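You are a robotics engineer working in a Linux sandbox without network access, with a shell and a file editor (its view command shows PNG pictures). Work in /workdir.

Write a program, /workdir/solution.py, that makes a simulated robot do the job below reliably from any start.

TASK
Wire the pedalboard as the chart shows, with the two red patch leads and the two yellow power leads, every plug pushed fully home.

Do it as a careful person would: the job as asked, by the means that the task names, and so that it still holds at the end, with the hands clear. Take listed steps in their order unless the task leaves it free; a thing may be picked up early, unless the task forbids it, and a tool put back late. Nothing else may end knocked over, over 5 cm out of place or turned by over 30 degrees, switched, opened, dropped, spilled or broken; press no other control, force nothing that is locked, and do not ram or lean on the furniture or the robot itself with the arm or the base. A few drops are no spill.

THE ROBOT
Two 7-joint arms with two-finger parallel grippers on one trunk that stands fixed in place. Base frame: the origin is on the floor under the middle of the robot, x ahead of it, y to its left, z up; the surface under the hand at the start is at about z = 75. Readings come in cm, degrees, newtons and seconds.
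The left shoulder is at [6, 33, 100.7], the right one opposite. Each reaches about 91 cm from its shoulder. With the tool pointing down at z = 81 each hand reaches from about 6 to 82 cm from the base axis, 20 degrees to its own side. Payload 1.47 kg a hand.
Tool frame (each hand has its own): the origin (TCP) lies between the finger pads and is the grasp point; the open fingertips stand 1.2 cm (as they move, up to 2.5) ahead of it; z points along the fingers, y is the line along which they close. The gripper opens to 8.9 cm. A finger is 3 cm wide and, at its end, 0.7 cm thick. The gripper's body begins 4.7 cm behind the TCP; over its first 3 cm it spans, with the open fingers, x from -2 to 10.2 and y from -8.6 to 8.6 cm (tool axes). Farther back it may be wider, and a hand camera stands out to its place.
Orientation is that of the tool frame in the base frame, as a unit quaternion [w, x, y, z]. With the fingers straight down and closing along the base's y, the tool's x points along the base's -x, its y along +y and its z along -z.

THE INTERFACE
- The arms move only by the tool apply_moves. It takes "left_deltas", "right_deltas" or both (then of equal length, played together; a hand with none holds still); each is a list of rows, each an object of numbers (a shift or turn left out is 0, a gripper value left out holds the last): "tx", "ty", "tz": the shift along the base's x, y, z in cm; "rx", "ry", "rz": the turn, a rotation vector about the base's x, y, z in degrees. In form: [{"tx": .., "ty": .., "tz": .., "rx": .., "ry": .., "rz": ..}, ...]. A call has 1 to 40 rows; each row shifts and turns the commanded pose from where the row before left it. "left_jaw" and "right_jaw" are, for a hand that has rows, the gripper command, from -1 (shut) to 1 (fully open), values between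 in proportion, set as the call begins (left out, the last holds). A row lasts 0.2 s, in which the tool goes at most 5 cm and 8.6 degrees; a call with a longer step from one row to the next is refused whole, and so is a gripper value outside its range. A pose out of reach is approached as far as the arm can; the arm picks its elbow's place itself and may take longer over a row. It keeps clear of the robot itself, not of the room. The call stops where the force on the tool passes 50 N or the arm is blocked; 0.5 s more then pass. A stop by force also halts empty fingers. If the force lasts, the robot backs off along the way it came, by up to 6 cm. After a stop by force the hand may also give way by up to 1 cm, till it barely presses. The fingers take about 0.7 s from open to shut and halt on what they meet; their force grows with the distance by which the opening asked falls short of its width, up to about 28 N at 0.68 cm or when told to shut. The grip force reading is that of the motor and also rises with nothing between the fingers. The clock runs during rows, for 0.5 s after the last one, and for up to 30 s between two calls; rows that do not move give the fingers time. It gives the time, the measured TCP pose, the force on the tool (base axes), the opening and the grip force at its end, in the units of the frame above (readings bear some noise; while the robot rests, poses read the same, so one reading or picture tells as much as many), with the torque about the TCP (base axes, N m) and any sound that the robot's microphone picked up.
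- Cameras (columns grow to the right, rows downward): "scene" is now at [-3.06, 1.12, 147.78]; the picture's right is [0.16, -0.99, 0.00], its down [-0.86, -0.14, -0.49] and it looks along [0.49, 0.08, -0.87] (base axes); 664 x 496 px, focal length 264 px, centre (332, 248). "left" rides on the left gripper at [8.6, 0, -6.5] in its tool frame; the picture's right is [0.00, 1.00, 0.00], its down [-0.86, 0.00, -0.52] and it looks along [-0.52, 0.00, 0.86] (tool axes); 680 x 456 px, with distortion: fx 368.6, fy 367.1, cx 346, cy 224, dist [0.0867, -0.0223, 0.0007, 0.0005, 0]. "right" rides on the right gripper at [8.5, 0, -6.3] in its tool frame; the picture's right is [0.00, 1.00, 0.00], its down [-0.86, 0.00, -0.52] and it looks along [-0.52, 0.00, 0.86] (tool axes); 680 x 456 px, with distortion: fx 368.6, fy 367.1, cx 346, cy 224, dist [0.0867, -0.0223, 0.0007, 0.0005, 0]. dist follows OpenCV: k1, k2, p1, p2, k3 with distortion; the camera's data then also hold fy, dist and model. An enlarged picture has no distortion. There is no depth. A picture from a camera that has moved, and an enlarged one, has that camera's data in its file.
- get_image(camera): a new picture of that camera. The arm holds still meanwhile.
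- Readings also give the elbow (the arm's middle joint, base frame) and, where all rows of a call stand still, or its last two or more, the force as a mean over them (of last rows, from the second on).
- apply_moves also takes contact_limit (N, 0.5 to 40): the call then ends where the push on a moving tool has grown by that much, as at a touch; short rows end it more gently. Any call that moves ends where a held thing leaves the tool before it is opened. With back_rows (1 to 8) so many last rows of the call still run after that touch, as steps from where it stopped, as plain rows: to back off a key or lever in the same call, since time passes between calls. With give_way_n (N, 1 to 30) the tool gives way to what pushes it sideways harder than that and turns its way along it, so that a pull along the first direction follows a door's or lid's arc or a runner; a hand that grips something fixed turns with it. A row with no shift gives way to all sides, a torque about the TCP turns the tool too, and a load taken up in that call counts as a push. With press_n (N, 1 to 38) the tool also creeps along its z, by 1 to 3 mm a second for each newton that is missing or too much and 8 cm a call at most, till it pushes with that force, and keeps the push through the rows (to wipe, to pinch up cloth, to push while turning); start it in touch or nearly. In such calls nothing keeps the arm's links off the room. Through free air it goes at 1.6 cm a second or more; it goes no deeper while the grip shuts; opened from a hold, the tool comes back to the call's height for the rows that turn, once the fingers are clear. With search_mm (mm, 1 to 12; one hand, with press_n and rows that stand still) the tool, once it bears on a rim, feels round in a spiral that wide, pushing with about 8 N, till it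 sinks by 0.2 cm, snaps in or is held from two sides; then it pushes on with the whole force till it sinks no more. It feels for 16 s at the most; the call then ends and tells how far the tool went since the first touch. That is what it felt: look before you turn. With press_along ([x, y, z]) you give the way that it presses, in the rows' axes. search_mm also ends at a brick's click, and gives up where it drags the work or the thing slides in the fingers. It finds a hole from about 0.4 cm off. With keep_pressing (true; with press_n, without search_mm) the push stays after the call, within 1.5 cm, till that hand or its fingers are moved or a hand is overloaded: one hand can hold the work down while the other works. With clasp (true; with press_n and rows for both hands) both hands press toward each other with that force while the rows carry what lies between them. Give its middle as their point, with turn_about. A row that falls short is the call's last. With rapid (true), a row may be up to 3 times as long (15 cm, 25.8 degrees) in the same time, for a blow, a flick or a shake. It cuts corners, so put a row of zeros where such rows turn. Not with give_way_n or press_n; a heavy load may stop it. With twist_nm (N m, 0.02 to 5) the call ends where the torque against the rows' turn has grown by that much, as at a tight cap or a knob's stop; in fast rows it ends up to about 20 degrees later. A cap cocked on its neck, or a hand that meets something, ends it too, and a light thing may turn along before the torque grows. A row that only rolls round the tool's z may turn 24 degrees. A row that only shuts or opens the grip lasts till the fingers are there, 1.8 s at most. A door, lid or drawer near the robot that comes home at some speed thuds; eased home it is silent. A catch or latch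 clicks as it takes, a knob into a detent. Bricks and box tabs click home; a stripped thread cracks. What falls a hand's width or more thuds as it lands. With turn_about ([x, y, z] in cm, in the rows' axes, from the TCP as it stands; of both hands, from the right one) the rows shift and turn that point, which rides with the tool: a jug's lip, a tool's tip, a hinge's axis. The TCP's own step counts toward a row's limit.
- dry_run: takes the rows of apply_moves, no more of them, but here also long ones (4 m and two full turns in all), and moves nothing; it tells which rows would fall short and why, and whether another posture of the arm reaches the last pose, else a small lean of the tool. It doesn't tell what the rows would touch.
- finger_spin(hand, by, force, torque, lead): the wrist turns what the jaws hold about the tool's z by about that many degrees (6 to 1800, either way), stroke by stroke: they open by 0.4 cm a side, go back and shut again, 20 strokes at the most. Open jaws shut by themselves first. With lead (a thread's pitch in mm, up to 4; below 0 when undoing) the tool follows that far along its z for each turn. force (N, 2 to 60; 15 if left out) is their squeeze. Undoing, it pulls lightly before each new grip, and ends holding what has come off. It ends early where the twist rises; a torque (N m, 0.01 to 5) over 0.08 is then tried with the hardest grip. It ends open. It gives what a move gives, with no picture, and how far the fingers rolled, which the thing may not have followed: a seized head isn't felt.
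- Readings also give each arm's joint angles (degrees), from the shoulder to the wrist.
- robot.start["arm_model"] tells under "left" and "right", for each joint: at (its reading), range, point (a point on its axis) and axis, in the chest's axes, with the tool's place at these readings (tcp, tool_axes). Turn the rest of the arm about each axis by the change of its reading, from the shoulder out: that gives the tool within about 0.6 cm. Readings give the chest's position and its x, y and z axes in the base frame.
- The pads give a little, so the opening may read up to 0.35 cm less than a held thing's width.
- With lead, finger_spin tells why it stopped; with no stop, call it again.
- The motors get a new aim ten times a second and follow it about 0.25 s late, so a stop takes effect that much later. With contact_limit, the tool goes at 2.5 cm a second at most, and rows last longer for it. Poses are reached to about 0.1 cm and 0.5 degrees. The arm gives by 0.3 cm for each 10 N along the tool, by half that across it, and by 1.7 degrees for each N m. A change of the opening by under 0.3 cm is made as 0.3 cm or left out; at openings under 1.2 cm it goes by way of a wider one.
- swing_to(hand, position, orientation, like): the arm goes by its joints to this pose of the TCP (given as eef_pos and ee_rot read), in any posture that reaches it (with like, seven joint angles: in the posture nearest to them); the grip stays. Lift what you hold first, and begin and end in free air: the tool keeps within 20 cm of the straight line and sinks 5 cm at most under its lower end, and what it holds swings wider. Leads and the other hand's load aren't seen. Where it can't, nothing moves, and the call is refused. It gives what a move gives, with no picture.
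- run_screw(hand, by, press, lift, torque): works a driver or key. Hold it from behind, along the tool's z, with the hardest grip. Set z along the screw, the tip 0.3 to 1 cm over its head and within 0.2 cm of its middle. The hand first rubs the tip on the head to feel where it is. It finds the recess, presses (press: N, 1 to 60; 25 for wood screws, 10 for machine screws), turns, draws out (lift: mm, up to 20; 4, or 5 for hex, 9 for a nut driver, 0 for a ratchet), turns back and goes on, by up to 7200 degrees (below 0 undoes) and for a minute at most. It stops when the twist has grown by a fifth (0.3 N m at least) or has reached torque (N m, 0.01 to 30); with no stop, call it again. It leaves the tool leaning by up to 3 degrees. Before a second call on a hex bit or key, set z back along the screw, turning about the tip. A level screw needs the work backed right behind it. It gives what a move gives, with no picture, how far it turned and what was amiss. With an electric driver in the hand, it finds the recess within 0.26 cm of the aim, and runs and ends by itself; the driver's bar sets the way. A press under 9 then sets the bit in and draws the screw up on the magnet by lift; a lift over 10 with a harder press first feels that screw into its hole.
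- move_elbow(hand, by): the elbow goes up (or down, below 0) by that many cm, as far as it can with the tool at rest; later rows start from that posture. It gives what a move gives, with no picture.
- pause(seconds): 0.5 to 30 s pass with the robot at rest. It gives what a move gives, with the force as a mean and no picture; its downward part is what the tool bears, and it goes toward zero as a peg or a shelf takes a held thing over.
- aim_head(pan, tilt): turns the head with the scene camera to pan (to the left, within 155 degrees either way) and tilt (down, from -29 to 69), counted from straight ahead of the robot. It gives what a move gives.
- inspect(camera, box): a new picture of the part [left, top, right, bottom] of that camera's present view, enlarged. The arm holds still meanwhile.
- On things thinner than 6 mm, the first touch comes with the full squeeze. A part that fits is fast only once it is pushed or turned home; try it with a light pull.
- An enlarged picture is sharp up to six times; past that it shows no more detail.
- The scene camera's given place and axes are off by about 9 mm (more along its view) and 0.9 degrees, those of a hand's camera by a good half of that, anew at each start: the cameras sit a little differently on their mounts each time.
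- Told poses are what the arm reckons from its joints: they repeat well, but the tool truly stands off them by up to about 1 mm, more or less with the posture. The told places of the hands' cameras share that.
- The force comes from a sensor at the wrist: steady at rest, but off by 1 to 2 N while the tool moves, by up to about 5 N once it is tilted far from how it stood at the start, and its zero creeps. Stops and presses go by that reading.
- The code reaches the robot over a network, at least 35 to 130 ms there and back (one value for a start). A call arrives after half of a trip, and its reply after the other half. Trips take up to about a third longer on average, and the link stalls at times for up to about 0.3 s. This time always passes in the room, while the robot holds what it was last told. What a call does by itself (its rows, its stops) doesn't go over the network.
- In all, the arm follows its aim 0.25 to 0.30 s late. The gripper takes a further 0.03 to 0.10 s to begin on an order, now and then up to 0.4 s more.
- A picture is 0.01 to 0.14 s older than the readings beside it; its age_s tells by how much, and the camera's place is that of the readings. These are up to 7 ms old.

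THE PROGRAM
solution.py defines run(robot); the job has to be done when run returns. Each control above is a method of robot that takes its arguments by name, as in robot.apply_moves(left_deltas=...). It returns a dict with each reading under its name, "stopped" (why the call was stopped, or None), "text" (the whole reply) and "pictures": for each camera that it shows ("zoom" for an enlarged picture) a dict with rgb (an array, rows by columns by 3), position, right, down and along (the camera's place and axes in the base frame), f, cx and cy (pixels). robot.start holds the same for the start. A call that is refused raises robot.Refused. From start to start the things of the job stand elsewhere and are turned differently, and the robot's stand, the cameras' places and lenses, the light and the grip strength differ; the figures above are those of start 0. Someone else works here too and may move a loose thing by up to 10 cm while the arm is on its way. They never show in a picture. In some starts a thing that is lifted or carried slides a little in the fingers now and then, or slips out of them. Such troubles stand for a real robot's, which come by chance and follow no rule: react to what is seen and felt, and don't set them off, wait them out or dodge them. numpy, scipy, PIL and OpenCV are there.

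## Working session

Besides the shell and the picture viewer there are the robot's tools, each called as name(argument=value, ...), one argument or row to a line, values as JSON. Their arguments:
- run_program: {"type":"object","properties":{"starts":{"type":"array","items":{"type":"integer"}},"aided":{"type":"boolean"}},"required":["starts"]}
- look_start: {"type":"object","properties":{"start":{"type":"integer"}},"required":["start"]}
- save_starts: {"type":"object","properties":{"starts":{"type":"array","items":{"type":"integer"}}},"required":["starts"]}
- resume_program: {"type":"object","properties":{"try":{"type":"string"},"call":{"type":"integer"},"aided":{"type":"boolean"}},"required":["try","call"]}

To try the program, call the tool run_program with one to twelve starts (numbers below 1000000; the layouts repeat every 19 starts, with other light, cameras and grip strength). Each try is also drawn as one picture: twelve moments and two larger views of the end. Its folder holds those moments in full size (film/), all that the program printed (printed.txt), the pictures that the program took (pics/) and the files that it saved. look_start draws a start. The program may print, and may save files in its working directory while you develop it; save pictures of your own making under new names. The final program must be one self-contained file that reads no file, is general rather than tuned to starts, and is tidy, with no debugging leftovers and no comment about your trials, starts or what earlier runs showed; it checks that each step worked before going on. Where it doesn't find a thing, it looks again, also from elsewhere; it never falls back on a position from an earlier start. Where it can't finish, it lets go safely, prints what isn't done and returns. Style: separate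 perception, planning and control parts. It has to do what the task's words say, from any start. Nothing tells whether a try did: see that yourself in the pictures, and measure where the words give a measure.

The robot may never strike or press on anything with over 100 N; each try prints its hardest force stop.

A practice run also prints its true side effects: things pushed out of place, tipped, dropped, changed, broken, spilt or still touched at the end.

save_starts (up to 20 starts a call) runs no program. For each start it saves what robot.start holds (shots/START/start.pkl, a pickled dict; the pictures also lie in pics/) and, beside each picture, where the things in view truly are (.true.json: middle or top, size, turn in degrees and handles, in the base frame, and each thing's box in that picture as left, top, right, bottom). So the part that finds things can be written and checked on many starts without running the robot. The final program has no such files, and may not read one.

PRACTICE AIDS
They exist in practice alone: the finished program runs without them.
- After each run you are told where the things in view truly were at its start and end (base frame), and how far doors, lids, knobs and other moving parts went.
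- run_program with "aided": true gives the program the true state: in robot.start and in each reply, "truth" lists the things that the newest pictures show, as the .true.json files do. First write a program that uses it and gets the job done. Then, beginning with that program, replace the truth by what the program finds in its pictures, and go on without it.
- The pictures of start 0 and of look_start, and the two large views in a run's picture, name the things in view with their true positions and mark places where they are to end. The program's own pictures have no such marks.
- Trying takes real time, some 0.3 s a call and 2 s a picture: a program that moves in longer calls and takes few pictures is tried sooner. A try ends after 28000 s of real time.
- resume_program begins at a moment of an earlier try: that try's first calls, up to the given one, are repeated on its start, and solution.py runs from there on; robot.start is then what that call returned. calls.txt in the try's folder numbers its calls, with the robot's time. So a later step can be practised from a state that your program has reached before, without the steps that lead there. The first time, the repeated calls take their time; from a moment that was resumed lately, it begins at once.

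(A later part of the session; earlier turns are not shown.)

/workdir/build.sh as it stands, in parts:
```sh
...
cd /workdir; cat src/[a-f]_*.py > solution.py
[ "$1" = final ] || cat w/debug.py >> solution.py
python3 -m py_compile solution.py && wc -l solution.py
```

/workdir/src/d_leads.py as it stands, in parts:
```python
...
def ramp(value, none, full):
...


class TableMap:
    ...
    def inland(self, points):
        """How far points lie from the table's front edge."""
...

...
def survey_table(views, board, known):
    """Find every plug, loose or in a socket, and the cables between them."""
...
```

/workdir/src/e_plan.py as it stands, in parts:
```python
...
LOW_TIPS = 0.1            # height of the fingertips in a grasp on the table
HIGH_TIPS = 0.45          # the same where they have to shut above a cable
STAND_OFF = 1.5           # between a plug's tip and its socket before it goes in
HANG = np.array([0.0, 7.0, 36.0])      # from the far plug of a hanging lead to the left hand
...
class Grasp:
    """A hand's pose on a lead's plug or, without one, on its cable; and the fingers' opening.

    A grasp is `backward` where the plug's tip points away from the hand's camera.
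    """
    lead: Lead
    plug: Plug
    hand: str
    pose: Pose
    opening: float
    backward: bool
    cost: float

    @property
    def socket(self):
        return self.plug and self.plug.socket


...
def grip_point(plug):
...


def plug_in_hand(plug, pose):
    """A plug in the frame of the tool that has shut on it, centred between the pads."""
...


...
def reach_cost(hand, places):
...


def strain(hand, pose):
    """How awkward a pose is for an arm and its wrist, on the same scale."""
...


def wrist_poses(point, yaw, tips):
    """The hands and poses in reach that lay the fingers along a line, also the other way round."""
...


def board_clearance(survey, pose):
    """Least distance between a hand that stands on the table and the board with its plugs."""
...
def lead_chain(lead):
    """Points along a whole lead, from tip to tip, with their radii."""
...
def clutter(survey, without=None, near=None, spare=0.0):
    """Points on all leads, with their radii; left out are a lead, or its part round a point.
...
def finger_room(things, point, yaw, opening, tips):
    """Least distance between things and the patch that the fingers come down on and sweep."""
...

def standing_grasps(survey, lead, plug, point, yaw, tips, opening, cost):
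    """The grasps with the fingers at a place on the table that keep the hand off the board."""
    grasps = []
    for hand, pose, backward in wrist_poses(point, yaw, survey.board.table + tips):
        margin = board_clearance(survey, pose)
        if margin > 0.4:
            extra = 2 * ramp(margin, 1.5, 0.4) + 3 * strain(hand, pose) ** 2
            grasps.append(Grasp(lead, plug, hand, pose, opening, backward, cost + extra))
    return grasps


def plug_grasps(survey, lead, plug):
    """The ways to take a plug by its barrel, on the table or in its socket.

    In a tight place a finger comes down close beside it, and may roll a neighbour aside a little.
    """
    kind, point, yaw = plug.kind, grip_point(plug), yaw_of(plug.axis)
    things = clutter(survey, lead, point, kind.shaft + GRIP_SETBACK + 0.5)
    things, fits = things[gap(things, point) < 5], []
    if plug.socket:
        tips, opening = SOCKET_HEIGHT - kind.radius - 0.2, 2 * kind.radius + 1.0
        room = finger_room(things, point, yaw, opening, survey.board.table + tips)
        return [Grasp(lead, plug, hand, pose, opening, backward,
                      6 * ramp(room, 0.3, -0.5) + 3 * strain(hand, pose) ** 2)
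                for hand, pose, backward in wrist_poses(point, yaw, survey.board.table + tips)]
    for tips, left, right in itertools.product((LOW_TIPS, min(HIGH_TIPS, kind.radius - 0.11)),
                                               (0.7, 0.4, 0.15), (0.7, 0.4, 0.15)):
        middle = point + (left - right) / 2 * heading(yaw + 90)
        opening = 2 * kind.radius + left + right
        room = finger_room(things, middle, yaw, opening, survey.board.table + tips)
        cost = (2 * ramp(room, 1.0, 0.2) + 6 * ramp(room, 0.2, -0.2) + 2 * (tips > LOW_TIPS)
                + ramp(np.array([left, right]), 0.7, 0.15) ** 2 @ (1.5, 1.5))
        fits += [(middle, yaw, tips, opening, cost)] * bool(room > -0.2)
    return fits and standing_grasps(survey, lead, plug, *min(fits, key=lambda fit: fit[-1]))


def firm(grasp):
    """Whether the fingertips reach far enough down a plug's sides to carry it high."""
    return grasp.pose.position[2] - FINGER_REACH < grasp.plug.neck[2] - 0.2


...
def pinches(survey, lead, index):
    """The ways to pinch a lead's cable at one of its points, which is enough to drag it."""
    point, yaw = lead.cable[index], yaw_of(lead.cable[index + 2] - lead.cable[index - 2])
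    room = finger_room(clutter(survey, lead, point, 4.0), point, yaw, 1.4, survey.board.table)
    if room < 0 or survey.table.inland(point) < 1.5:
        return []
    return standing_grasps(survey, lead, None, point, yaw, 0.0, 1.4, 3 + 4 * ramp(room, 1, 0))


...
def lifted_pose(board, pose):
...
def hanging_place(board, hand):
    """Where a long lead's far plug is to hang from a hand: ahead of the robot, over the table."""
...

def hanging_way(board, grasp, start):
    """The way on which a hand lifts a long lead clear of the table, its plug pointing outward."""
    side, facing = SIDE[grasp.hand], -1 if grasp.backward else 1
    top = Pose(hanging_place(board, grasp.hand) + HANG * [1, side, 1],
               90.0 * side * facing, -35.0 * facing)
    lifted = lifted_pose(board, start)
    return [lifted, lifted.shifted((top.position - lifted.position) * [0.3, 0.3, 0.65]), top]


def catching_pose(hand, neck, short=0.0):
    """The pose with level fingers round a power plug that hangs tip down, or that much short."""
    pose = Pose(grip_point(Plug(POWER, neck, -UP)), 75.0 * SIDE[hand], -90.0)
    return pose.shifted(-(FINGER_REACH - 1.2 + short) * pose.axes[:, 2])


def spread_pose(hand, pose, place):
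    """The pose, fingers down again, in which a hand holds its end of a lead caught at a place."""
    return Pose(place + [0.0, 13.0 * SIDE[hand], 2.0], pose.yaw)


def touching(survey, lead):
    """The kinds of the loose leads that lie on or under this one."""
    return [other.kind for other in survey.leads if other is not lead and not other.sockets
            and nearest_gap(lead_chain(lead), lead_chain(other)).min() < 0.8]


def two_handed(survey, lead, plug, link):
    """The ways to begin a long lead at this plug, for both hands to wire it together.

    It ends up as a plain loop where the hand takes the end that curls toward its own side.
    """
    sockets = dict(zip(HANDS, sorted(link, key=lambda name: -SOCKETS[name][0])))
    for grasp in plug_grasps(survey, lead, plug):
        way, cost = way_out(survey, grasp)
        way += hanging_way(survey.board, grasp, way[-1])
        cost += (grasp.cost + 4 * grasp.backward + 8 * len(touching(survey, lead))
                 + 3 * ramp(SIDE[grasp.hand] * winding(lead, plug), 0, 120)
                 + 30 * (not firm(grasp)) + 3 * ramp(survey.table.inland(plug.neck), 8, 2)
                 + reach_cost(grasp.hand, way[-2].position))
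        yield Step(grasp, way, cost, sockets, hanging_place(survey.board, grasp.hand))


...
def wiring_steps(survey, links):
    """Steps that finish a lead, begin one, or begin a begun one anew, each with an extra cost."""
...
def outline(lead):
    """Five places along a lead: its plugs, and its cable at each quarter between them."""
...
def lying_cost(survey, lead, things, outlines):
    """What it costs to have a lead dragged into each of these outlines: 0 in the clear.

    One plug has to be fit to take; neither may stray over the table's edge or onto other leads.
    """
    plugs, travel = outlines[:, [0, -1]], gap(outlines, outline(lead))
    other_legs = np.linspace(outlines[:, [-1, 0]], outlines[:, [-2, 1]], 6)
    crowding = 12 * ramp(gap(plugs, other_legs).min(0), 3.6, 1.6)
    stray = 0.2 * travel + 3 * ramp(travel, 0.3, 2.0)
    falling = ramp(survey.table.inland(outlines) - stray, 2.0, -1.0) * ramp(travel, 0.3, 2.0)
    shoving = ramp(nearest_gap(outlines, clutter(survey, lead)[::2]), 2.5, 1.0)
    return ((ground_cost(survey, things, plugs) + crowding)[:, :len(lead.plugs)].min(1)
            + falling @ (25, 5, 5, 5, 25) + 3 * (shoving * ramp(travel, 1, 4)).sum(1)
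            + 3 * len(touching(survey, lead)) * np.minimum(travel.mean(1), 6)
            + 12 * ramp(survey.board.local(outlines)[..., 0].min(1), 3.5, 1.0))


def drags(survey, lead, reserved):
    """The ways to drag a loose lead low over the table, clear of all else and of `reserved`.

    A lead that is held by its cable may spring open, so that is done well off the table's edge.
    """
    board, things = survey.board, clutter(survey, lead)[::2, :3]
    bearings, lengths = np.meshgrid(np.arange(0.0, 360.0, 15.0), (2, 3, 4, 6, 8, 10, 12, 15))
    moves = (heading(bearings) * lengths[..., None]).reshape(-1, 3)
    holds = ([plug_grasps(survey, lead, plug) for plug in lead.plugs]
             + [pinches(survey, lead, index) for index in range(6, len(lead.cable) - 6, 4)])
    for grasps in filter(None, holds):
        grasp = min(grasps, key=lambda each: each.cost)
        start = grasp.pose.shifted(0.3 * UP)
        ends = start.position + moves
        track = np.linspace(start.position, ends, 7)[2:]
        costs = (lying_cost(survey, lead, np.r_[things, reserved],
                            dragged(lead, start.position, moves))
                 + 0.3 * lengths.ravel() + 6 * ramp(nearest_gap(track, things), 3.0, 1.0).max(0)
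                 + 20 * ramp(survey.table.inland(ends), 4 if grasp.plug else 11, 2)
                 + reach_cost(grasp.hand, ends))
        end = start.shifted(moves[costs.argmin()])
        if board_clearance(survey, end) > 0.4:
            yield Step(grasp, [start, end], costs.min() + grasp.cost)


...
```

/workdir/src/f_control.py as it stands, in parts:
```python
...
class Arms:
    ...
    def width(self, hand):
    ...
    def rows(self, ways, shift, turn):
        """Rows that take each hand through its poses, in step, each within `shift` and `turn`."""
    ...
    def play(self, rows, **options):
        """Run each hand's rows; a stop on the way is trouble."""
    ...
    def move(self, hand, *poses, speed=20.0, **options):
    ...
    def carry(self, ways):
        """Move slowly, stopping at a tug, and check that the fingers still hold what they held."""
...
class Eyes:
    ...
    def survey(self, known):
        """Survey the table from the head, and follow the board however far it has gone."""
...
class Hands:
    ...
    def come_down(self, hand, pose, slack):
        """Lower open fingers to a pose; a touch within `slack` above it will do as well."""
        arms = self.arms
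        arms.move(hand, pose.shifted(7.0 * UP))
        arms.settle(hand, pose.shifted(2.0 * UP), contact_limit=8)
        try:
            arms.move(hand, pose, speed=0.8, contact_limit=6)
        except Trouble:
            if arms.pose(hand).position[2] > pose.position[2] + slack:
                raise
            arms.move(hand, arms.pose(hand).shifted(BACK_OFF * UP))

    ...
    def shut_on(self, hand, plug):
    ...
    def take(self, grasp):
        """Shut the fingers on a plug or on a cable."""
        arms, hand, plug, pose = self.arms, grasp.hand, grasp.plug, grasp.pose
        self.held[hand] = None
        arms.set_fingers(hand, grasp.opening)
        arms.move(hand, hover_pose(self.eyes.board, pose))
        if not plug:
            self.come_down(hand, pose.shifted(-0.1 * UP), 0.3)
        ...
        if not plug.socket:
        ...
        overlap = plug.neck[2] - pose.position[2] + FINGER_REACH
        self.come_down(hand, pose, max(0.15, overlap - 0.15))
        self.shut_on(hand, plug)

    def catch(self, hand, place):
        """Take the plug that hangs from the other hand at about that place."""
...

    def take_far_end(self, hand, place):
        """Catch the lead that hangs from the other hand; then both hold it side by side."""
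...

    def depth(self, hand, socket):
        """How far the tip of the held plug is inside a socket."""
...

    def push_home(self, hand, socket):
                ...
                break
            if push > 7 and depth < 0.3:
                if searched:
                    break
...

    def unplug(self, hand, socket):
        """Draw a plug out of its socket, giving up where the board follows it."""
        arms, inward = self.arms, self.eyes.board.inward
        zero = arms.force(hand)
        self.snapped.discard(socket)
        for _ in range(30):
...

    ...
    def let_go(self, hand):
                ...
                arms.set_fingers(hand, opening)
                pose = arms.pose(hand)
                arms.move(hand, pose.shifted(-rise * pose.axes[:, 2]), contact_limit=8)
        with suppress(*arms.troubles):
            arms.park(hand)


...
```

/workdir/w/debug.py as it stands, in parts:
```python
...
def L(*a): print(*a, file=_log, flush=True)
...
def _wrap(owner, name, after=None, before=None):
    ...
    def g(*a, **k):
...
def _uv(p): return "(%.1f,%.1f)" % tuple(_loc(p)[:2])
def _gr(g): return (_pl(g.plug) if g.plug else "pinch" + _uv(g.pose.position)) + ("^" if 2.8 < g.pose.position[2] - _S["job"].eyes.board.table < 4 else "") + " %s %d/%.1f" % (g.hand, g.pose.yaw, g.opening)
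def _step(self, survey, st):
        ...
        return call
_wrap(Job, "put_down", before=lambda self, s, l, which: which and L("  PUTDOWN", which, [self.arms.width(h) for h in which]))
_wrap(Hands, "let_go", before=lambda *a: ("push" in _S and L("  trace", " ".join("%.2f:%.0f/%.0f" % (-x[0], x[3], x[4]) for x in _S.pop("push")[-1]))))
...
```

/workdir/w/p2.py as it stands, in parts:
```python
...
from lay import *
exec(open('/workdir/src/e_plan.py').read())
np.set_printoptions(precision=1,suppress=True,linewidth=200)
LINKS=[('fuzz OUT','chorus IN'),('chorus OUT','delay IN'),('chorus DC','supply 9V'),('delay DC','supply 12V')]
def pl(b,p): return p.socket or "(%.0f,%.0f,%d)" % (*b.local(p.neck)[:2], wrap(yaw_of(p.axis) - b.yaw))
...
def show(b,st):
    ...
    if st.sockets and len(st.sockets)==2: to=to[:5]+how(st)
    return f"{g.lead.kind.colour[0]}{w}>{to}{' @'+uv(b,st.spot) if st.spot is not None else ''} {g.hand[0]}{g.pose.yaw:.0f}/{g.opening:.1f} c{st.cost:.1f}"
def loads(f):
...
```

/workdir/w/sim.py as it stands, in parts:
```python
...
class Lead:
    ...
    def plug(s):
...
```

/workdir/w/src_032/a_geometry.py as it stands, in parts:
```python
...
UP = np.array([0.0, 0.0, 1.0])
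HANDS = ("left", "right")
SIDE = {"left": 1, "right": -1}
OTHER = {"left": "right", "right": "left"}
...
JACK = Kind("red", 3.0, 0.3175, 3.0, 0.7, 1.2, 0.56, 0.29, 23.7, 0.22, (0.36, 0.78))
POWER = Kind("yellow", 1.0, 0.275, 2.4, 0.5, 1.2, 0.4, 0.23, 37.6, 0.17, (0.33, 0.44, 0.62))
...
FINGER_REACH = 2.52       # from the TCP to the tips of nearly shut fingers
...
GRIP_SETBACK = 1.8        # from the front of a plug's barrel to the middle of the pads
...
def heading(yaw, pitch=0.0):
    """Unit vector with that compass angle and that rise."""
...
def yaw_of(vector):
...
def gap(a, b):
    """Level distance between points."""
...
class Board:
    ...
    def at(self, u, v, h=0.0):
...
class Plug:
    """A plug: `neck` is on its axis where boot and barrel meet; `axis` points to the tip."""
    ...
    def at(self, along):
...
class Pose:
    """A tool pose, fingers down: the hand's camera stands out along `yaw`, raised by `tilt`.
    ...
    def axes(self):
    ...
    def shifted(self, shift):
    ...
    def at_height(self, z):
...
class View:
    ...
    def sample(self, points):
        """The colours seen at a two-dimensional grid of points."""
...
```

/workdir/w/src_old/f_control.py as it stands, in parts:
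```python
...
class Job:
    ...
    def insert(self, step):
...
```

View /workdir/w/t.png

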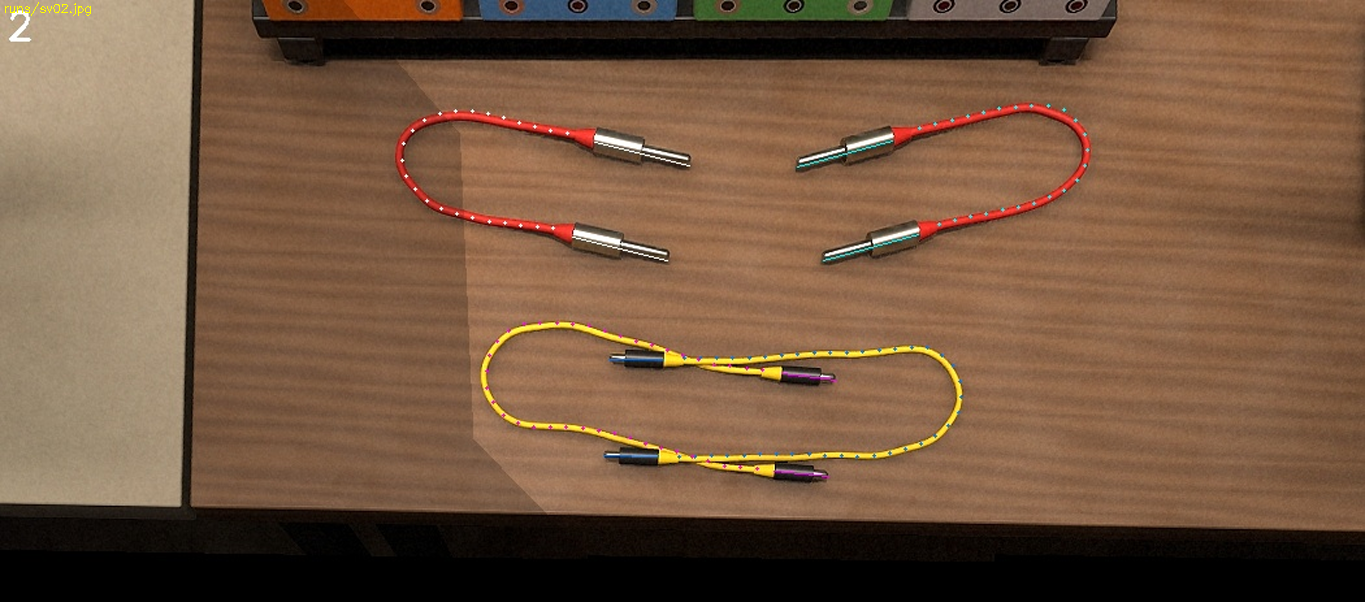

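```bash
cd /workdir && cp -r src w/src_033 && python3 - <<'EOF'
import re
p='src/e_plan.py'; s=open(p).read()
def rep(a,b):
    global s
    assert s.count(a)==1,(s.count(a),a)
    s=s.replace(a,b)
rep('''    A grasp is `backward` where the plug's tip points away from the hand's camera.
    """
    lead: Lead
    plug: Plug
    hand: str
    pose: Pose
    opening: float
    backward: bool
    cost: float
''','''    A grasp is `backward` where the plug's tip points away from the hand's camera. The fingers
    come down `ahead` of the pose, toward the plug's tip, and slide back to it.
    """
    lead: Lead
    plug: Plug
    hand: str
    pose: Pose
    opening: float
    backward: bool
    cost: float
    ahead: float = 0.0
''')
rep('''def standing_grasps(survey, lead, plug, point, yaw, tips, opening, cost):
    """The grasps with the fingers at a place on the table that keep the hand off the board."""
    grasps = []
    for hand, pose, backward in wrist_poses(point, yaw, survey.board.table + tips):
        margin = board_clearance(survey, pose)
        if margin > 0.4:
            extra = 2 * ramp(margin, 1.5, 0.4) + 3 * strain(hand, pose) ** 2
            grasps.append(Grasp(lead, plug, hand, pose, opening, backward, cost + extra))
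    return grasps
''','''def standing_grasps(survey, lead, plug, point, yaw, tips, opening, ahead, cost):
    """The grasps with the fingers at a place on the table that keep the hand off the board."""
    grasps = []
    for hand, pose, backward in wrist_poses(point, yaw, survey.board.table + tips):
        margin = min(board_clearance(survey, pose.shifted(by * heading(yaw))) for by in {0, ahead})
        if margin > 0.4:
            extra = 2 * ramp(margin, 1.5, 0.4) + 3 * strain(hand, pose) ** 2
            grasps.append(Grasp(lead, plug, hand, pose, opening, backward, cost + extra, ahead))
    return grasps
''')
rep('''    In a tight place a finger comes down close beside it, and may roll a neighbour aside a little.
    """
    kind, point, yaw = plug.kind, grip_point(plug), yaw_of(plug.axis)
    things = clutter(survey, lead, point, kind.shaft + GRIP_SETBACK + 0.5)
    things, fits = things[gap(things, point) < 5], []
''','''    In a tight place a finger comes down close beside it, and may roll a neighbour aside a little;
    or it comes down further on, and wedges a cable aside as it slides back.
    """
    kind, point, yaw = plug.kind, grip_point(plug), yaw_of(plug.axis)
    things = clutter(survey, lead, point, kind.shaft + GRIP_SETBACK + 0.5)
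    things, fits = things[gap(things, point) < 9], []
''')
rep('''    for tips, left, right in itertools.product((LOW_TIPS, min(HIGH_TIPS, kind.radius - 0.11)),
                                               (0.7, 0.4, 0.15), (0.7, 0.4, 0.15)):
        middle = point + (left - right) / 2 * heading(yaw + 90)
        opening = 2 * kind.radius + left + right
        room = finger_room(things, middle, yaw, opening, survey.board.table + tips)
        cost = (2 * ramp(room, 1.0, 0.2) + 6 * ramp(room, 0.2, -0.2) + 2 * (tips > LOW_TIPS)
                + ramp(np.array([left, right]), 0.7, 0.15) ** 2 @ (1.5, 1.5))
        fits += [(middle, yaw, tips, opening, cost)] * bool(room > -0.2)
''','''    landings = [(LOW_TIPS, 0.0), (min(HIGH_TIPS, kind.radius - 0.11), 0.0)]
    bulky = things[(things[:, 3] > 0.25) | (things[:, 2] > survey.board.table + 0.4)]
    if finger_room(bulky, point, yaw, 2 * kind.radius + 2.0, survey.board.table) > 0:
        landings += [(LOW_TIPS, ahead) for ahead in (1.5, 3.0, 4.5)]
    for (tips, ahead), left, right in itertools.product(landings, *[(0.7, 0.4, 0.15)] * 2):
        middle = point + (left - right) / 2 * heading(yaw + 90)
        opening = 2 * kind.radius + left + right
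        room = finger_room(things, middle + ahead * plug.axis, yaw, opening,
                           survey.board.table + tips)
        cost = (2 * ramp(room, 1.0, 0.2) + 6 * ramp(room, 0.2, -0.2)
                + (2 if kind is JACK else 7) * (tips > LOW_TIPS) + 3 * (ahead > 0) + 0.4 * ahead
                + ramp(np.array([left, right]), 0.7, 0.15) ** 2 @ (1.5 + ahead, 1.5 + ahead))
        fits += [(middle, yaw, tips, opening, ahead, cost)] * bool(room > -0.2)
''')
rep('''    return standing_grasps(survey, lead, None, point, yaw, 0.0, 1.4, 3 + 4 * ramp(room, 1, 0))''',
    '''    return standing_grasps(survey, lead, None, point, yaw, 0.0, 1.4, 0.0, 3 + 4 * ramp(room, 1, 0))''')
rep('''def hanging_way(board, grasp, start):
    """The way on which a hand lifts a long lead clear of the table, its plug pointing outward."""
    side, facing = SIDE[grasp.hand], -1 if grasp.backward else 1
    top = Pose(hanging_place(board, grasp.hand) + HANG * [1, side, 1],
               90.0 * side * facing, -35.0 * facing)
    lifted = lifted_pose(board, start)
    return''','''def hanging_pose(board, hand, held):
    """The pose in which a hand holds a long lead clear of the table, its plug pointing outward."""
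    side, facing = SIDE[hand], np.sign(held.axis[0])
    return Pose(hanging_place(board, hand) + HANG * [1, side, 1],
                90.0 * side * facing, -35.0 * facing)


def hanging_way(board, grasp, start):
    top = hanging_pose(board, grasp.hand, plug_in_hand(grasp.plug, grasp.pose))
    lifted = lifted_pose(board, start)
    return''')
rep('''    pose = Pose(grip_point(Plug(POWER, neck, -UP)), 75.0 * SIDE[hand], -90.0)
''','''    pose = Pose(neck - 0.3 * UP, 75.0 * SIDE[hand], -90.0)
''')
rep('''def spread_pose(hand, pose, place):
    """The pose, fingers down again, in which a hand holds its end of a lead caught at a place."""
    return Pose(place + [0.0, 13.0 * SIDE[hand], 2.0], pose.yaw)
''','''def spread_pose(hand, pose, place):
    """The pose, fingers down again, in which a hand holds its end of a lead caught at a place."""
    return Pose(place + [0.0, 13.0 * SIDE[hand], 2.0], pose.yaw)
''')
rep('''    """The ways to drag a loose lead low over the table, clear of all else and of `reserved`.

    A lead that is held by its cable may spring open, so that is done well off the table's edge.
    """''','''    """The ways to drag a loose lead low over the table, clear of all else and of `reserved`.

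    A lead that is held by its cable may spring open, so that is done well off the table's edge.
    Nor is one moved toward an edge that it lies near, as it may roll on by itself.
    """''')
rep('''    holds = ([plug_grasps''','''    inland = survey.table.inland(outline(lead) + np.r_[[np.zeros(3)], moves][:, None]).min(1)
    brink = 25 * ramp(inland[1:], 4.0, 2.0) * ramp(inland[0] - inland[1:], 0.0, 1.0)
    holds = ([plug_grasps''')
rep('''                 + reach_cost(grasp.hand, ends))
        end =''','''                 + brink + reach_cost(grasp.hand, ends))
        end =''')
open(p,'w').write(s)

p='src/f_control.py'; s=open(p).read()
rep('''        self.come_down(hand, pose, max(0.15, overlap - 0.15))
        self.shut_on(hand, plug)
''','''        self.come_down(hand, pose.shifted(grasp.ahead * plug.axis), max(0.15, overlap - 0.15))
        if grasp.ahead:
            arms.move(hand, pose.at_height(arms.pose(hand).position[2]), speed=1.5, contact_limit=6)
        self.shut_on(hand, plug)
''')
a=s.index('    def take_far_end('); b=s.index('    def depth(')
s=s[:a]+'''    def hang(self, hand, place):
        """Have a lead hang from a hand down to a place, the other hand going along with that end."""
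        arms, other = self.arms, OTHER[hand]
        ways = {hand: [hanging_pose(self.eyes.board, hand, self.held[hand])],
                other: [catching_pose(other, place + 4.0 * UP)]}
        if arms.pose(hand).position[2] < arms.pose(other).position[2] - 4:
            ways = {each: [spread_pose(each, arms.pose(each), place), *ways[each]] for each in HANDS}
        if np.linalg.norm(arms.pose(hand).position - ways[hand][-1].position) > 0.5:
            arms.play(arms.rows(ways, 2.0, 8.0), contact_limit=8)

    def take_far_end(self, hand, place):
        """Catch the lead that hangs from the other hand, and hold it with both side by side.

        Where a plug slips from either hand on the way there, that hand catches it anew.
        """
        arms, aside = self.arms, catching_pose(hand, place + [0.0, 12.0 * SIDE[hand], 10.0], 10.0)
        self.held[hand] = None
        arms.move(hand, replace(aside, tilt=-30.0))
        for _ in range(5):
            holders = [each for each in HANDS if self.holds(each)]
            with suppress(*arms.troubles):
                if len(holders) == 1:
                    place = hanging_place(self.eyes.board, holders[0])
                    self.held[OTHER[holders[0]]] = None
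                    self.hang(holders[0], place)
                    self.catch(OTHER[holders[0]], place)
                if holders:
                    arms.carry({each: [spread_pose(each, arms.pose(each), place)] for each in HANDS})
                return

'''+s[b:]
rep('''            if push > 7 and depth < 0.3:
''','''            if depth < 0.35 and push > 7 + 6 * ramp(depth, 0.1, 0.25):
''')
rep('''        arms = self.arms
        del self.held[hand]
''','''        arms, inward = self.arms, self.eyes.board.inward
        del self.held[hand]
''')
rep('''                pose = arms.pose(hand)
                arms.move(hand, pose.shifted(-rise * pose.axes[:, 2]), contact_limit=8)
''','''                back = -rise * arms.pose(hand).axes[:, 2]
                back -= max(back @ inward, 0.0) * inward
                arms.move(hand, arms.pose(hand).shifted(back), contact_limit=8)
''')
open(p,'w').write(s)
for p in ('w/p2.py',):
    s=open(p).read()
    rep('''/{g.opening:.1f} c''','''/{g.opening:.1f}{'+%.1f'%g.ahead if g.ahead else ''} c''')
    open(p,'w').write(s)
p='w/debug.py'; s=open(p).read()
rep('''" %s %d/%.1f" % (g.hand, g.pose.yaw, g.opening)''','''" %s %d/%.1f" % (g.hand, g.pose.yaw, g.opening) + (" AHEAD%.1f" % g.ahead if g.ahead else "")''')
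rep('''_wrap(Job, "put_down"''','''_wrap(Hands, "hang", before=lambda self, hand, place: np.linalg.norm(self.arms.pose(hand).position - hanging_pose(self.eyes.board, hand, self.held[hand]).position) > 0.5 and L("  REHANG", hand, [self.arms.width(h) for h in HANDS]))
_wrap(Job, "put_down"''')
open(p,'w').write(s)
EOF
./build.sh && python3 w/p2.py runs/033_start230/sv08.pkl runs/033_start249/sv07.pkl runs/033_start249/sv08.pkl runs/033_start230/sv05.pkl; cat w/roll.py | head -40
```

```text
2168 solution.py
33_start230/sv08.pkl 2.0 0.5 y(19,-6,-96)^>TOW(13,-7) l-95/2.4 c24.0 | ypinch(18,-15)>TOW(16,-14) l-97/1.4 c24.5 | ypinch(17,-13)>TOW(16,-12) l-88/1.4 c24.5
33_start249/sv07.pkl 1.7 0.5 y(19,-6,-95)^>TOW(13,-7) l-95/2.4 c24.2 | ypinch(17,-15)>TOW(16,-14) l-103/1.4 c24.6 | ypinch(17,-13)>TOW(16,-12) l-82/1.4 c24.6
33_start249/sv08.pkl 1.8 0.5 ypinch(19,2)>TOW(15,6) l-96/1.4 c19.8 | y(19,-6,-82)^>TOW(14,-5) l-81/2.4 c23.6 | ypinch(20,0)>TOW(17,3) l-93/1.4 c23.7
33_start230/sv05.pkl 1.9 0.7 rpinch(8,16)>TOW(7,20) l-130/1.4 c9.3 | rpinch(7,17)>TOW(5,21) l-157/1.4 c9.3 | rpinch(9,14)>TOW(9,24) l-107/1.4 c9.8
# the order of steps that the planner picks when each step comes out as predicted
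import sys; sys.path.insert(0,'/workdir/w')
from p2 import *
def wired(s,kind,link):
    b=s.board;(v0,_),(v1,_)=SOCKETS[link[0]],SOCKETS[link[1]];r=abs(v0-v1)/2;u0=kind.barrel+kind.boot
    leg=max((kind.cable-np.pi*r)/2,0);ru=r if leg else 11.5;a=np.linspace(0,np.pi,int(2*(kind.cable-2*leg)));t=np.arange(0,leg,.5)
    u=np.r_[u0+t,u0+leg+ru*np.sin(a),u0+t[::-1]];v=np.r_[v0+0*t,(v0+v1)/2+(v0-v1)/2*np.cos(a),v1+0*t];h=5.4-(u-u0)*(.17 if kind is JACK else .4)
    P=s.view.onto(b.at(u,v,np.maximum(h,.2)),b.table+.45);plugs=[plug_in_socket(b,n) for n in link]
    return Lead(kind,plugs,raised_cable(P,plugs,s.view,b))
def towed(st):
    l=st.grasp.lead;o=outline(l);d=dragged(l,st.way[0].position,(st.way[1].position-st.way[0].position)[None])[0]-o
    D=np.stack([np.interp(np.linspace(0,4,len(l.cable)),np.arange(5),d[:,k]) for k in range(3)],-1)*[1,1,0]
    return Lead(l.kind,[Plug(p.kind,p.neck+f,p.axis) for p,f in zip(l.plugs,D[[0,-1]])],l.cable+D)
for n in map(int,sys.argv[1:]) if sys.argv[1:] else range(19):
    V,b=layout(n);s=survey_table(V,b,[]);out=[];taken=[]
    s.leads=[l for l in s.leads if not l.sockets];s.proud={}
    for _ in range(8):
        if not open_links(s,LINKS): break
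        st=next_steps(s,LINKS,[],taken)[0];l=st.grasp.lead;taken.append(st)
        if st.sockets:
            link=next(k for k in LINKS if set(st.sockets.values())<=set(k));new=wired(s,l.kind,link);s.proud.update({x:0 for x in link})
            out.append(['R1','R2','Y2','Y1'][LINKS.index(link)]+show(b,st).split('>')[0][1:]+('@%.0f'%b.local(st.spot)[1])*(l.kind is JACK)+st.grasp.hand[0]+(how(st) if l.kind is POWER else '')+' c%.0f'%st.cost)
        else: new=towed(st);out.append(re.sub(r' [lr]-?\d+/\S+','',show(b,st)) if (re:=__import__('re')) else 0)
        s.leads=[x for x in s.leads if x is not l]+[new]
    print(n,' | '.join(out),flush=True)
```

```bash
cd /workdir && cat > w/q1.py <<'EOF'
import sys; sys.path.insert(0,'/workdir/w')
from p2 import *
np.set_printoptions(precision=2,suppress=True,linewidth=200)
V,b,known,d=loads(sys.argv[1]); s=survey_table(V,b,known)
for l in s.leads:
  if l.kind is POWER:
    for p in l.plugs:
        point,yaw=grip_point(p),yaw_of(p.axis)
        things=clutter(s,l,point,POWER.shaft+GRIP_SETBACK+.5); things=things[gap(things,point)<9]
        bulky = things[(things[:, 3] > 0.25) | (things[:, 2] > b.table + 0.4)]
        print(pl(b,p),'bulky',round(finger_room(bulky,point,yaw,3,b.table),2),[[round(finger_room(things,point+a*p.axis,yaw,o,b.table+.1),2) for o in (1.3,1.8,2.4)] for a in (0,1.5,3,4.5,6)])
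        print('   ',[(g.hand,round(g.pose.yaw),g.opening,g.ahead,round(g.cost,1),firm(g)) for g in plug_grasps(s,l,p)])
for st,extra in wiring_steps(s,LINKS): print(show(b,st),round(extra,1))
EOF
python3 w/q1.py runs/033_start230/sv08.pkl | sed 's/np.float64//g'
```

```text
(24,1,89) bulky 3.26 [[(-1.0), (-1.12), (-1.42)], [(-0.6), (-0.85), (-1.02)], [(-0.34), (-0.49), (-0.75)], [(0.02), (-0.23), (-0.49)], [(0.16), (-0.09), (-0.39)]]
    [('left', -90, 2.4, 0.0, (7.0), np.False_), ('left', 90, 2.4, 0.0, (7.4), np.False_), ('right', -90, 2.4, 0.0, (7.4), np.False_), ('right', 90, 2.4, 0.0, (7.0), np.False_)]
(18,1,89) bulky 2.31 [[(-0.89), (-1.03), (-1.33)], [(-0.47), (-0.72), (-0.87)], [(-0.17), (-0.28), (-0.56)], [(0.29), (0.04), (-0.21)], [(0.63), (0.38), (0.08)]]
    [('left', -89, 2.4, 0.0, (7.0), np.False_), ('left', 91, 2.4, 0.0, (7.4), np.False_), ('right', -89, 2.4, 0.0, (7.4), np.False_), ('right', 91, 2.4, 0.0, (7.0), np.False_)]
(19,-6,-96) bulky 3.27 [[(-0.5), (-0.75), (-1.0)], [(-0.31), (-0.48), (-0.76)], [(-0.03), (-0.28), (-0.48)], [(0.23), (0.01), (-0.29)], [(0.49), (0.27), (-0.01)]]
    [('left', -95, 2.4, 0.0, (7.0), np.False_), ('left', 85, 2.4, 0.0, (7.2), np.False_), ('right', -95, 2.4, 0.0, (7.6), np.False_), ('right', 85, 2.4, 0.0, (7.0), np.False_)]
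(25,-6,-96) bulky 3.27 [[(-0.54), (-0.74), (-1.04)], [(-0.39), (-0.64), (-0.84)], [(-0.15), (-0.4), (-0.65)], [(-0.05), (-0.25), (-0.55)], [(0.1), (-0.13), (-0.4)]]
    [('left', -95, 2.4, 0.0, (7.0), np.False_), ('left', 85, 2.4, 0.0, (7.2), np.False_), ('right', -95, 2.4, 0.0, (7.6), np.False_), ('right', 85, 2.4, 0.0, (7.3), np.False_)]
y(24,1,89)^>choruB @(19,7) l-90/2.4 c51.2 11.4
y(24,1,89)^>choru @(19,7) l90/2.4 c47.6 11.4
y(24,1,89)^>choruB @(19,-1) r-90/2.4 c54.6 11.4
y(24,1,89)^>choru @(19,-1) r90/2.4 c50.2 11.4
y(18,1,89)^>choruB @(19,7) l-89/2.4 c52.0 11.4
y(18,1,89)^>choru @(19,7) l91/2.4 c48.4 11.4
y(18,1,89)^>choruB @(19,-1) r-89/2.4 c49.4 11.4
y(18,1,89)^>choru @(19,-1) r91/2.4 c45.0 11.4
y(24,1,89)^>delayB @(19,7) l-90/2.4 c51.2 7.9
y(24,1,89)^>delay @(19,7) l90/2.4 c47.6 7.9
y(24,1,89)^>delayB @(19,-1) r-90/2.4 c54.6 7.9
y(24,1,89)^>delay @(19,-1) r90/2.4 c50.2 7.9
y(18,1,89)^>delayB @(19,7) l-89/2.4 c52.0 7.9
y(18,1,89)^>delay @(19,7) l91/2.4 c48.4 7.9
y(18,1,89)^>delayB @(19,-1) r-89/2.4 c49.4 7.9
y(18,1,89)^>delay @(19,-1) r91/2.4 c45.0 7.9
y(19,-6,-96)^>choru @(19,7) l-95/2.4 c45.1 3.0
y(19,-6,-96)^>choruB @(19,7) l85/2.4 c49.3 3.0
y(19,-6,-96)^>choru @(19,-1) r-95/2.4 c48.6 3.0
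y(19,-6,-96)^>choruB @(19,-1) r85/2.4 c52.0 3.0
y(25,-6,-96)^>choru @(19,7) l-95/2.4 c50.6 3.0
y(25,-6,-96)^>choruB @(19,7) l85/2.4 c54.8 3.0
y(25,-6,-96)^>choru @(19,-1) r-95/2.4 c48.4 3.0
y(25,-6,-96)^>choruB @(19,-1) r85/2.4 c52.1 3.0
y(19,-6,-96)^>delay @(19,7) l-95/2.4 c45.1 14.3
y(19,-6,-96)^>delayB @(19,7) l85/2.4 c49.3 14.3
y(19,-6,-96)^>delay @(19,-1) r-95/2.4 c48.6 14.3
y(19,-6,-96)^>delayB @(19,-1) r85/2.4 c52.0 14.3
y(25,-6,-96)^>delay @(19,7) l-95/2.4 c50.6 14.3
y(25,-6,-96)^>delayB @(19,7) l85/2.4 c54.8 14.3
y(25,-6,-96)^>delay @(19,-1) r-95/2.4 c48.4 14.3
y(25,-6,-96)^>delayB @(19,-1) r85/2.4 c52.1 14.3
```

```bash
cd /workdir && cat > w/q2.py <<'EOF'
import sys; sys.path.insert(0,'/workdir/w')
from p2 import *
ims=[]
for f in sys.argv[1:]:
    V,b,known,d=loads(f)
    u,v=np.arange(16,27,.02),np.arange(6,-10,-.02);P=b.at(u[:,None],v[None],.45)
    ims.append(V[0].sample(P).astype(np.uint8))
cv2.imwrite('w/t.png',np.concatenate(ims,1)[:,:,::-1])
EOF
python3 w/q2.py runs/033_start230/sv08.pkl runs/033_start249/sv07.pkl
```

```text
(no output)
```

View /workdir/w/t.png

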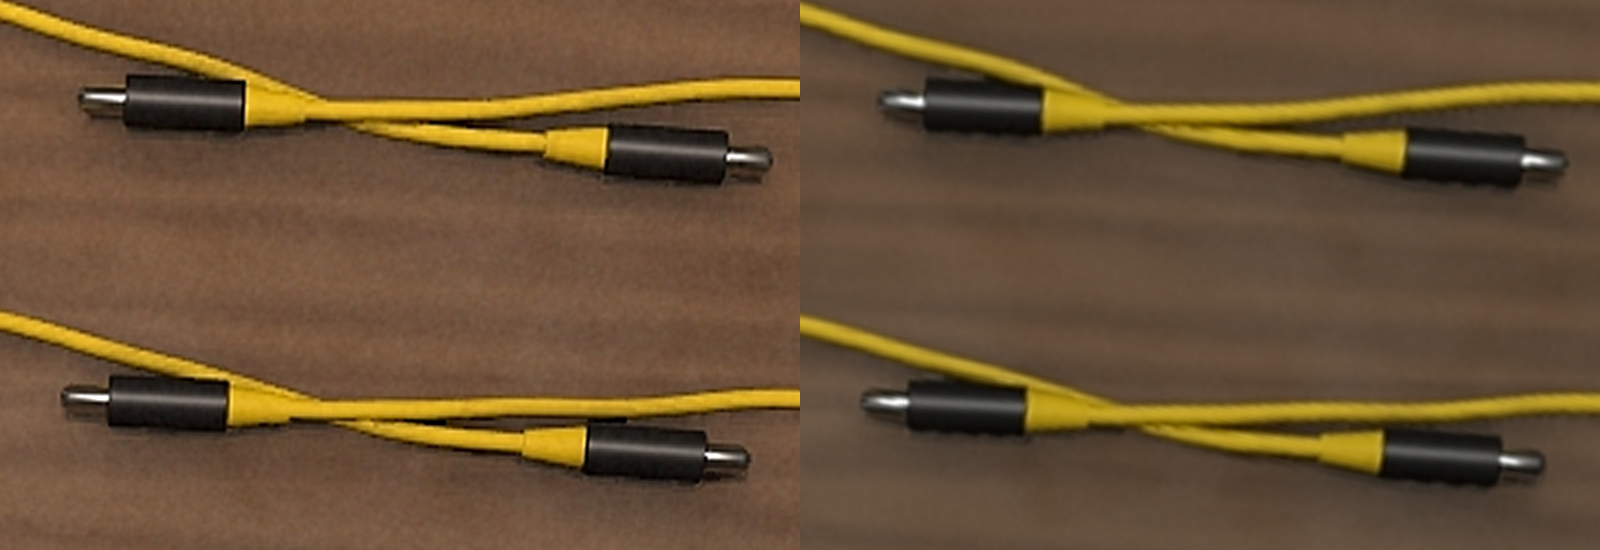

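```bash
cd /workdir && python3 - <<'EOF'
p='src/e_plan.py'; s=open(p).read()
def rep(a,b):
    global s
    assert s.count(a)==1,(s.count(a),a)
    s=s.replace(a,b)
rep('''for ahead in (1.5, 3.0, 4.5)]''','''for ahead in (2.0, 4.0, 6.0)]''')
rep('''        cost = (2 * ramp(room, 1.0, 0.2) + 6 * ramp(room, 0.2, -0.2)
                + (2 if kind is JACK else 7) * (tips > LOW_TIPS) + 3 * (ahead > 0) + 0.4 * ahead
                + ramp(np.array([left, right]), 0.7, 0.15) ** 2 @ (1.5 + ahead, 1.5 + ahead))
''','''        cost = (2 * ramp(room, 1.0, 0.2) + 6 * ramp(room, 0.2, -0.2) + 2 * (tips > LOW_TIPS)
                + (1.5 + ahead / 2) * sum(ramp(np.array([left, right]), 0.7, 0.15) ** 2)
                + 3 * (ahead > 0) + 0.3 * ahead + 8 * (tips > kind.radius - FIRM_OVERLAP))
''')
rep('''    return grasp.pose.position[2] - FINGER_REACH < grasp.plug.neck[2] - 0.2
''','''    return grasp.pose.position[2] - FINGER_REACH < grasp.plug.neck[2] - FIRM_OVERLAP
''')
rep('''STAND_OFF = 1.5 ''','''FIRM_OVERLAP = 0.2        # by which they have to reach past a plug's axis to hold it well
STAND_OFF = 1.5 ''')
a=s.index('def touching(survey'); b=s.index('def two_handed(')
s=s[:a]+'''def tangle(survey, lead):
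    """How a lead is caught up in other loose ones: 1 for each below it, 2 for each on top of it.

    A plug props up its cable, so at a crossing the cable nearer its plug is taken as the upper.
    """
    count = 0
    for other in survey.leads:
        if other is not lead and not other.sockets:
            gaps = gap(lead_chain(lead)[:, None], lead_chain(other))
            place = np.array(np.unravel_index(gaps.argmin(), gaps.shape))
            own, others = np.minimum(place, gaps.shape - place)
            count += (gaps.min() < 0.8) * (2 if own > others else 1)
    return count


'''+s[b:]
rep('''8 * len(touching(survey, lead))''','''8 * tangle(survey, lead)''')
rep('''3 * len(touching(survey, lead))''','''3 * tangle(survey, lead)''')
open(p,'w').write(s)
EOF
./build.sh && python3 w/p2.py runs/033_start230/sv08.pkl runs/033_start249/sv07.pkl runs/033_start249/sv08.pkl runs/033_start230/sv05.pkl; (python3 w/roll.py 0 1 2 3 4 5 6 7 8 9 > w/r1.txt & python3 w/roll.py 10 11 12 13 14 15 16 17 18 > w/r2.txt; wait); cat w/r1.txt w/r2.txt; grep -n "" runs/033_start230/log.txt | grep -E "SURVEY|STEP" | cut -c1-60
```

```text
2178 solution.py
33_start230/sv08.pkl 1.9 0.5 y(18,1,89)>choru @(19,-1) r91/2.1+6.0 c27.1 | y(18,1,89)>choru @(19,7) l91/2.1+6.0 c30.6 | y(18,1,89)>choruB @(19,-1) r-89/2.1+6.0 c31.5
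33_start249/sv07.pkl 1.6 0.5 ypinch(17,-15)>TOW(16,-14) l-103/1.4 c24.6 | ypinch(17,-13)>TOW(16,-12) l-82/1.4 c24.6 | ypinch(18,-17)>TOW(17,-16) l-147/1.4 c24.6
33_start249/sv08.pkl 1.6 0.5 y(19,-6,-82)>choru @(19,7) l-81/2.1+6.0 c27.3 | y(19,-6,-82)>choru @(19,-1) r-81/2.1+6.0 c30.4 | y(19,-6,-82)>delay @(19,7) l-81/2.1+6.0 c31.9
33_start230/sv05.pkl 1.8 0.6 rpinch(8,16)>TOW(7,20) l-130/1.4 c9.3 | rpinch(7,17)>TOW(5,21) l-157/1.4 c9.3 | rpinch(9,14)>TOW(9,24) l-107/1.4 c9.8
0 R2(11,-5,74)@-17r c1 | Y1(16,6,91)r c3 | Y2(14,23,-88)l c3 | R1(10,14,-92)@29l c0
1 R1(10,14,-101)^@29l c2 | y(10,-2,-96)>TOW(11,-6) c9.5 | R2(10,-15,116)@-21r c10 | Y2(11,-5,-96)rL c18 | Y1(22,-6,89)l c3
2 R1(11,7,-104)@29l c0 | R2(10,-14,106)@-21r c4 | Y2(18,1,88)r c27 | Y1(19,-6,-96)l c0
3 R1(9,15,-103)@29l c0 | y(11,3,73)>TOW(11,6) c19.9 | R2(12,-17,72)@-21r c5 | Y1(11,6,73)lL c2 | Y2(21,2,-78)r c1
4 R1(12,15,-83)@29l c1 | y(11,4,89)>TOW(10,6) c16.7 | R2(10,-12,96)^@-21r c5 | Y1(10,5,89)lL c3 | Y2(15,7,-82)l c0
5 R1(13,14,-83)@34l c3 | R2(11,-11,70)^@-21r c16 | Y1(16,-4,116)r c2 | Y2(18,11,-87)l c1
6 R1(10,7,-96)@34l c3 | R2(9,-19,108)@-21r c7 | Y1(18,-2,76)r c2 | Y2(16,7,-126)lL c2
7 R1(6,12,-100)@-4l c3 | R2(10,-12,104)@-21r c10 | Y1(16,-11,75)r c0 | Y2(22,4,-98)r c3
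8 R1(9,17,-99)@29l c8 | R2(11,-20,91)@-17r c11 | Y1(15,-7,88)r c0 | Y2(21,13,-115)rL c6
9 R2(9,-3,95)@-21r c6 | Y1(10,-12,112)r c3 | Y2(15,19,-65)l c3 | R1(9,15,-98)@29l c1
10 R1(12,16,-93)^@29l c3 | y(14,4,-119)>TOW(19,7) c6.0 | R2(13,-12,93)@-17r c13 | Y1(16,-6,91)r c1 | Y2(19,8,-119)lL c5
11 R2(12,-4,76)@-21r c3 | Y1(22,3,57)l c5 | R1(11,13,-100)@34l c6 | Y2(13,20,-117)l c0
12 R1(10,15,-89)@34l c11 | y(14,4,87)>TOW(18,4) c13.3 | R2(10,-8,84)^@-17r c8 | Y1(18,4,87)lL c3 | Y2(12,21,-59)l c0
13 R1(11,18,-68)@29l c9 | y(8,4,105)>TOW(10,6) c14.3 | R2(12,-9,72)^@-21r c6 | Y1(9,5,105)rL c3 | Y2(16,18,-81)l c0
14 R2(9,-9,89)@-17r c5 | Y1(8,-16,105)r c5 | Y2(13,7,-108)l c3 | R1(8,17,-107)@29l c1
15 R1(10,11,-76)@34l c3 | R2(9,-11,105)@-17r c8 | Y1(14,-16,89)r c0 | Y2(20,12,-75)r c3
16 R1(11,8,-86)@34l c6 | y(17,-4,87)>TOW(19,-3) c8.9 | R2(11,-15,104)^@-17r c9 | Y1(19,-4,87)lL c3 | Y2(18,15,-92)l c1
17 R1(11,16,-87)@29l c1 | R2(11,-6,90)@-17r c5 | Y1(18,-2,99)r c0 | Y2(18,9,-85)l c0
18 R2(9,-5,117)@-17r c2 | R1(9,15,-107)@34l c3 | Y1(16,-14,97)r c0 | Y2(15,6,-95)l c0
6:SURVEY 1 call 37 t 51.3 board 47.59 -2.81 1.47 ['r:(10.4,-
11:SURVEY 2 call 53 t 86.7 board 47.60 -2.80 1.47 ['r:(10.4,
12:STEP r (10.6,6.7,-104) left -102/2.8 -> chorus IN  @(12.0
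20:SURVEY 3 call 70 t 125.4 board 47.60 -2.80 1.47 ['r:(4.6,
21:STEP r (10.4,-14.5,107) right 108/2.8 -> delay IN  @(12.0
28:SURVEY 4 call 109 t 208.8 board 47.60 -2.80 1.47 ['r:dela
29:STEP r (12.1,-15.2,-73) right -71/2.8 -> chorus OUT    c1
36:SURVEY 5 call 149 t 286.4 board 47.60 -2.80 1.47 ['r:chor
37:STEP r pinch(8.1,16.0) left -130/1.4 -> TOW (7.0,19.8)   
41:SURVEY 6 call 165 t 317.0 board 47.60 -2.80 1.47 ['r:chor
42:STEP r (12.2,11.7,-121) left -120/2.5 -> chorus IN  @(12.
49:SURVEY 7 call 205 t 405.0 board 47.60 -2.80 1.47 ['r:chor
50:STEP r (12.7,22.8,72) left 74/2.8 -> fuzz OUT    c0.7
57:SURVEY 8 call 244 t 476.9 board 47.60 -2.80 1.47 ['r:fuzz
58:STEP y (19.0,-6.1,-96)^ left -94/2.4 -> TOW (21.0,-6.2)  
64:SURVEY 9 call 261 t 508.1 board 47.60 -2.80 1.47 ['r:fuzz
73:SURVEY 12 call 274 t 528.7 board 47.60 -2.80 1.47 ['r:fuz
82:SURVEY 15 call 287 t 547.7 board 47.60 -2.80 1.47 ['r:fuz
91:SURVEY 18 call 300 t 567.1 board 47.60 -2.80 1.47 ['r:fuz
```

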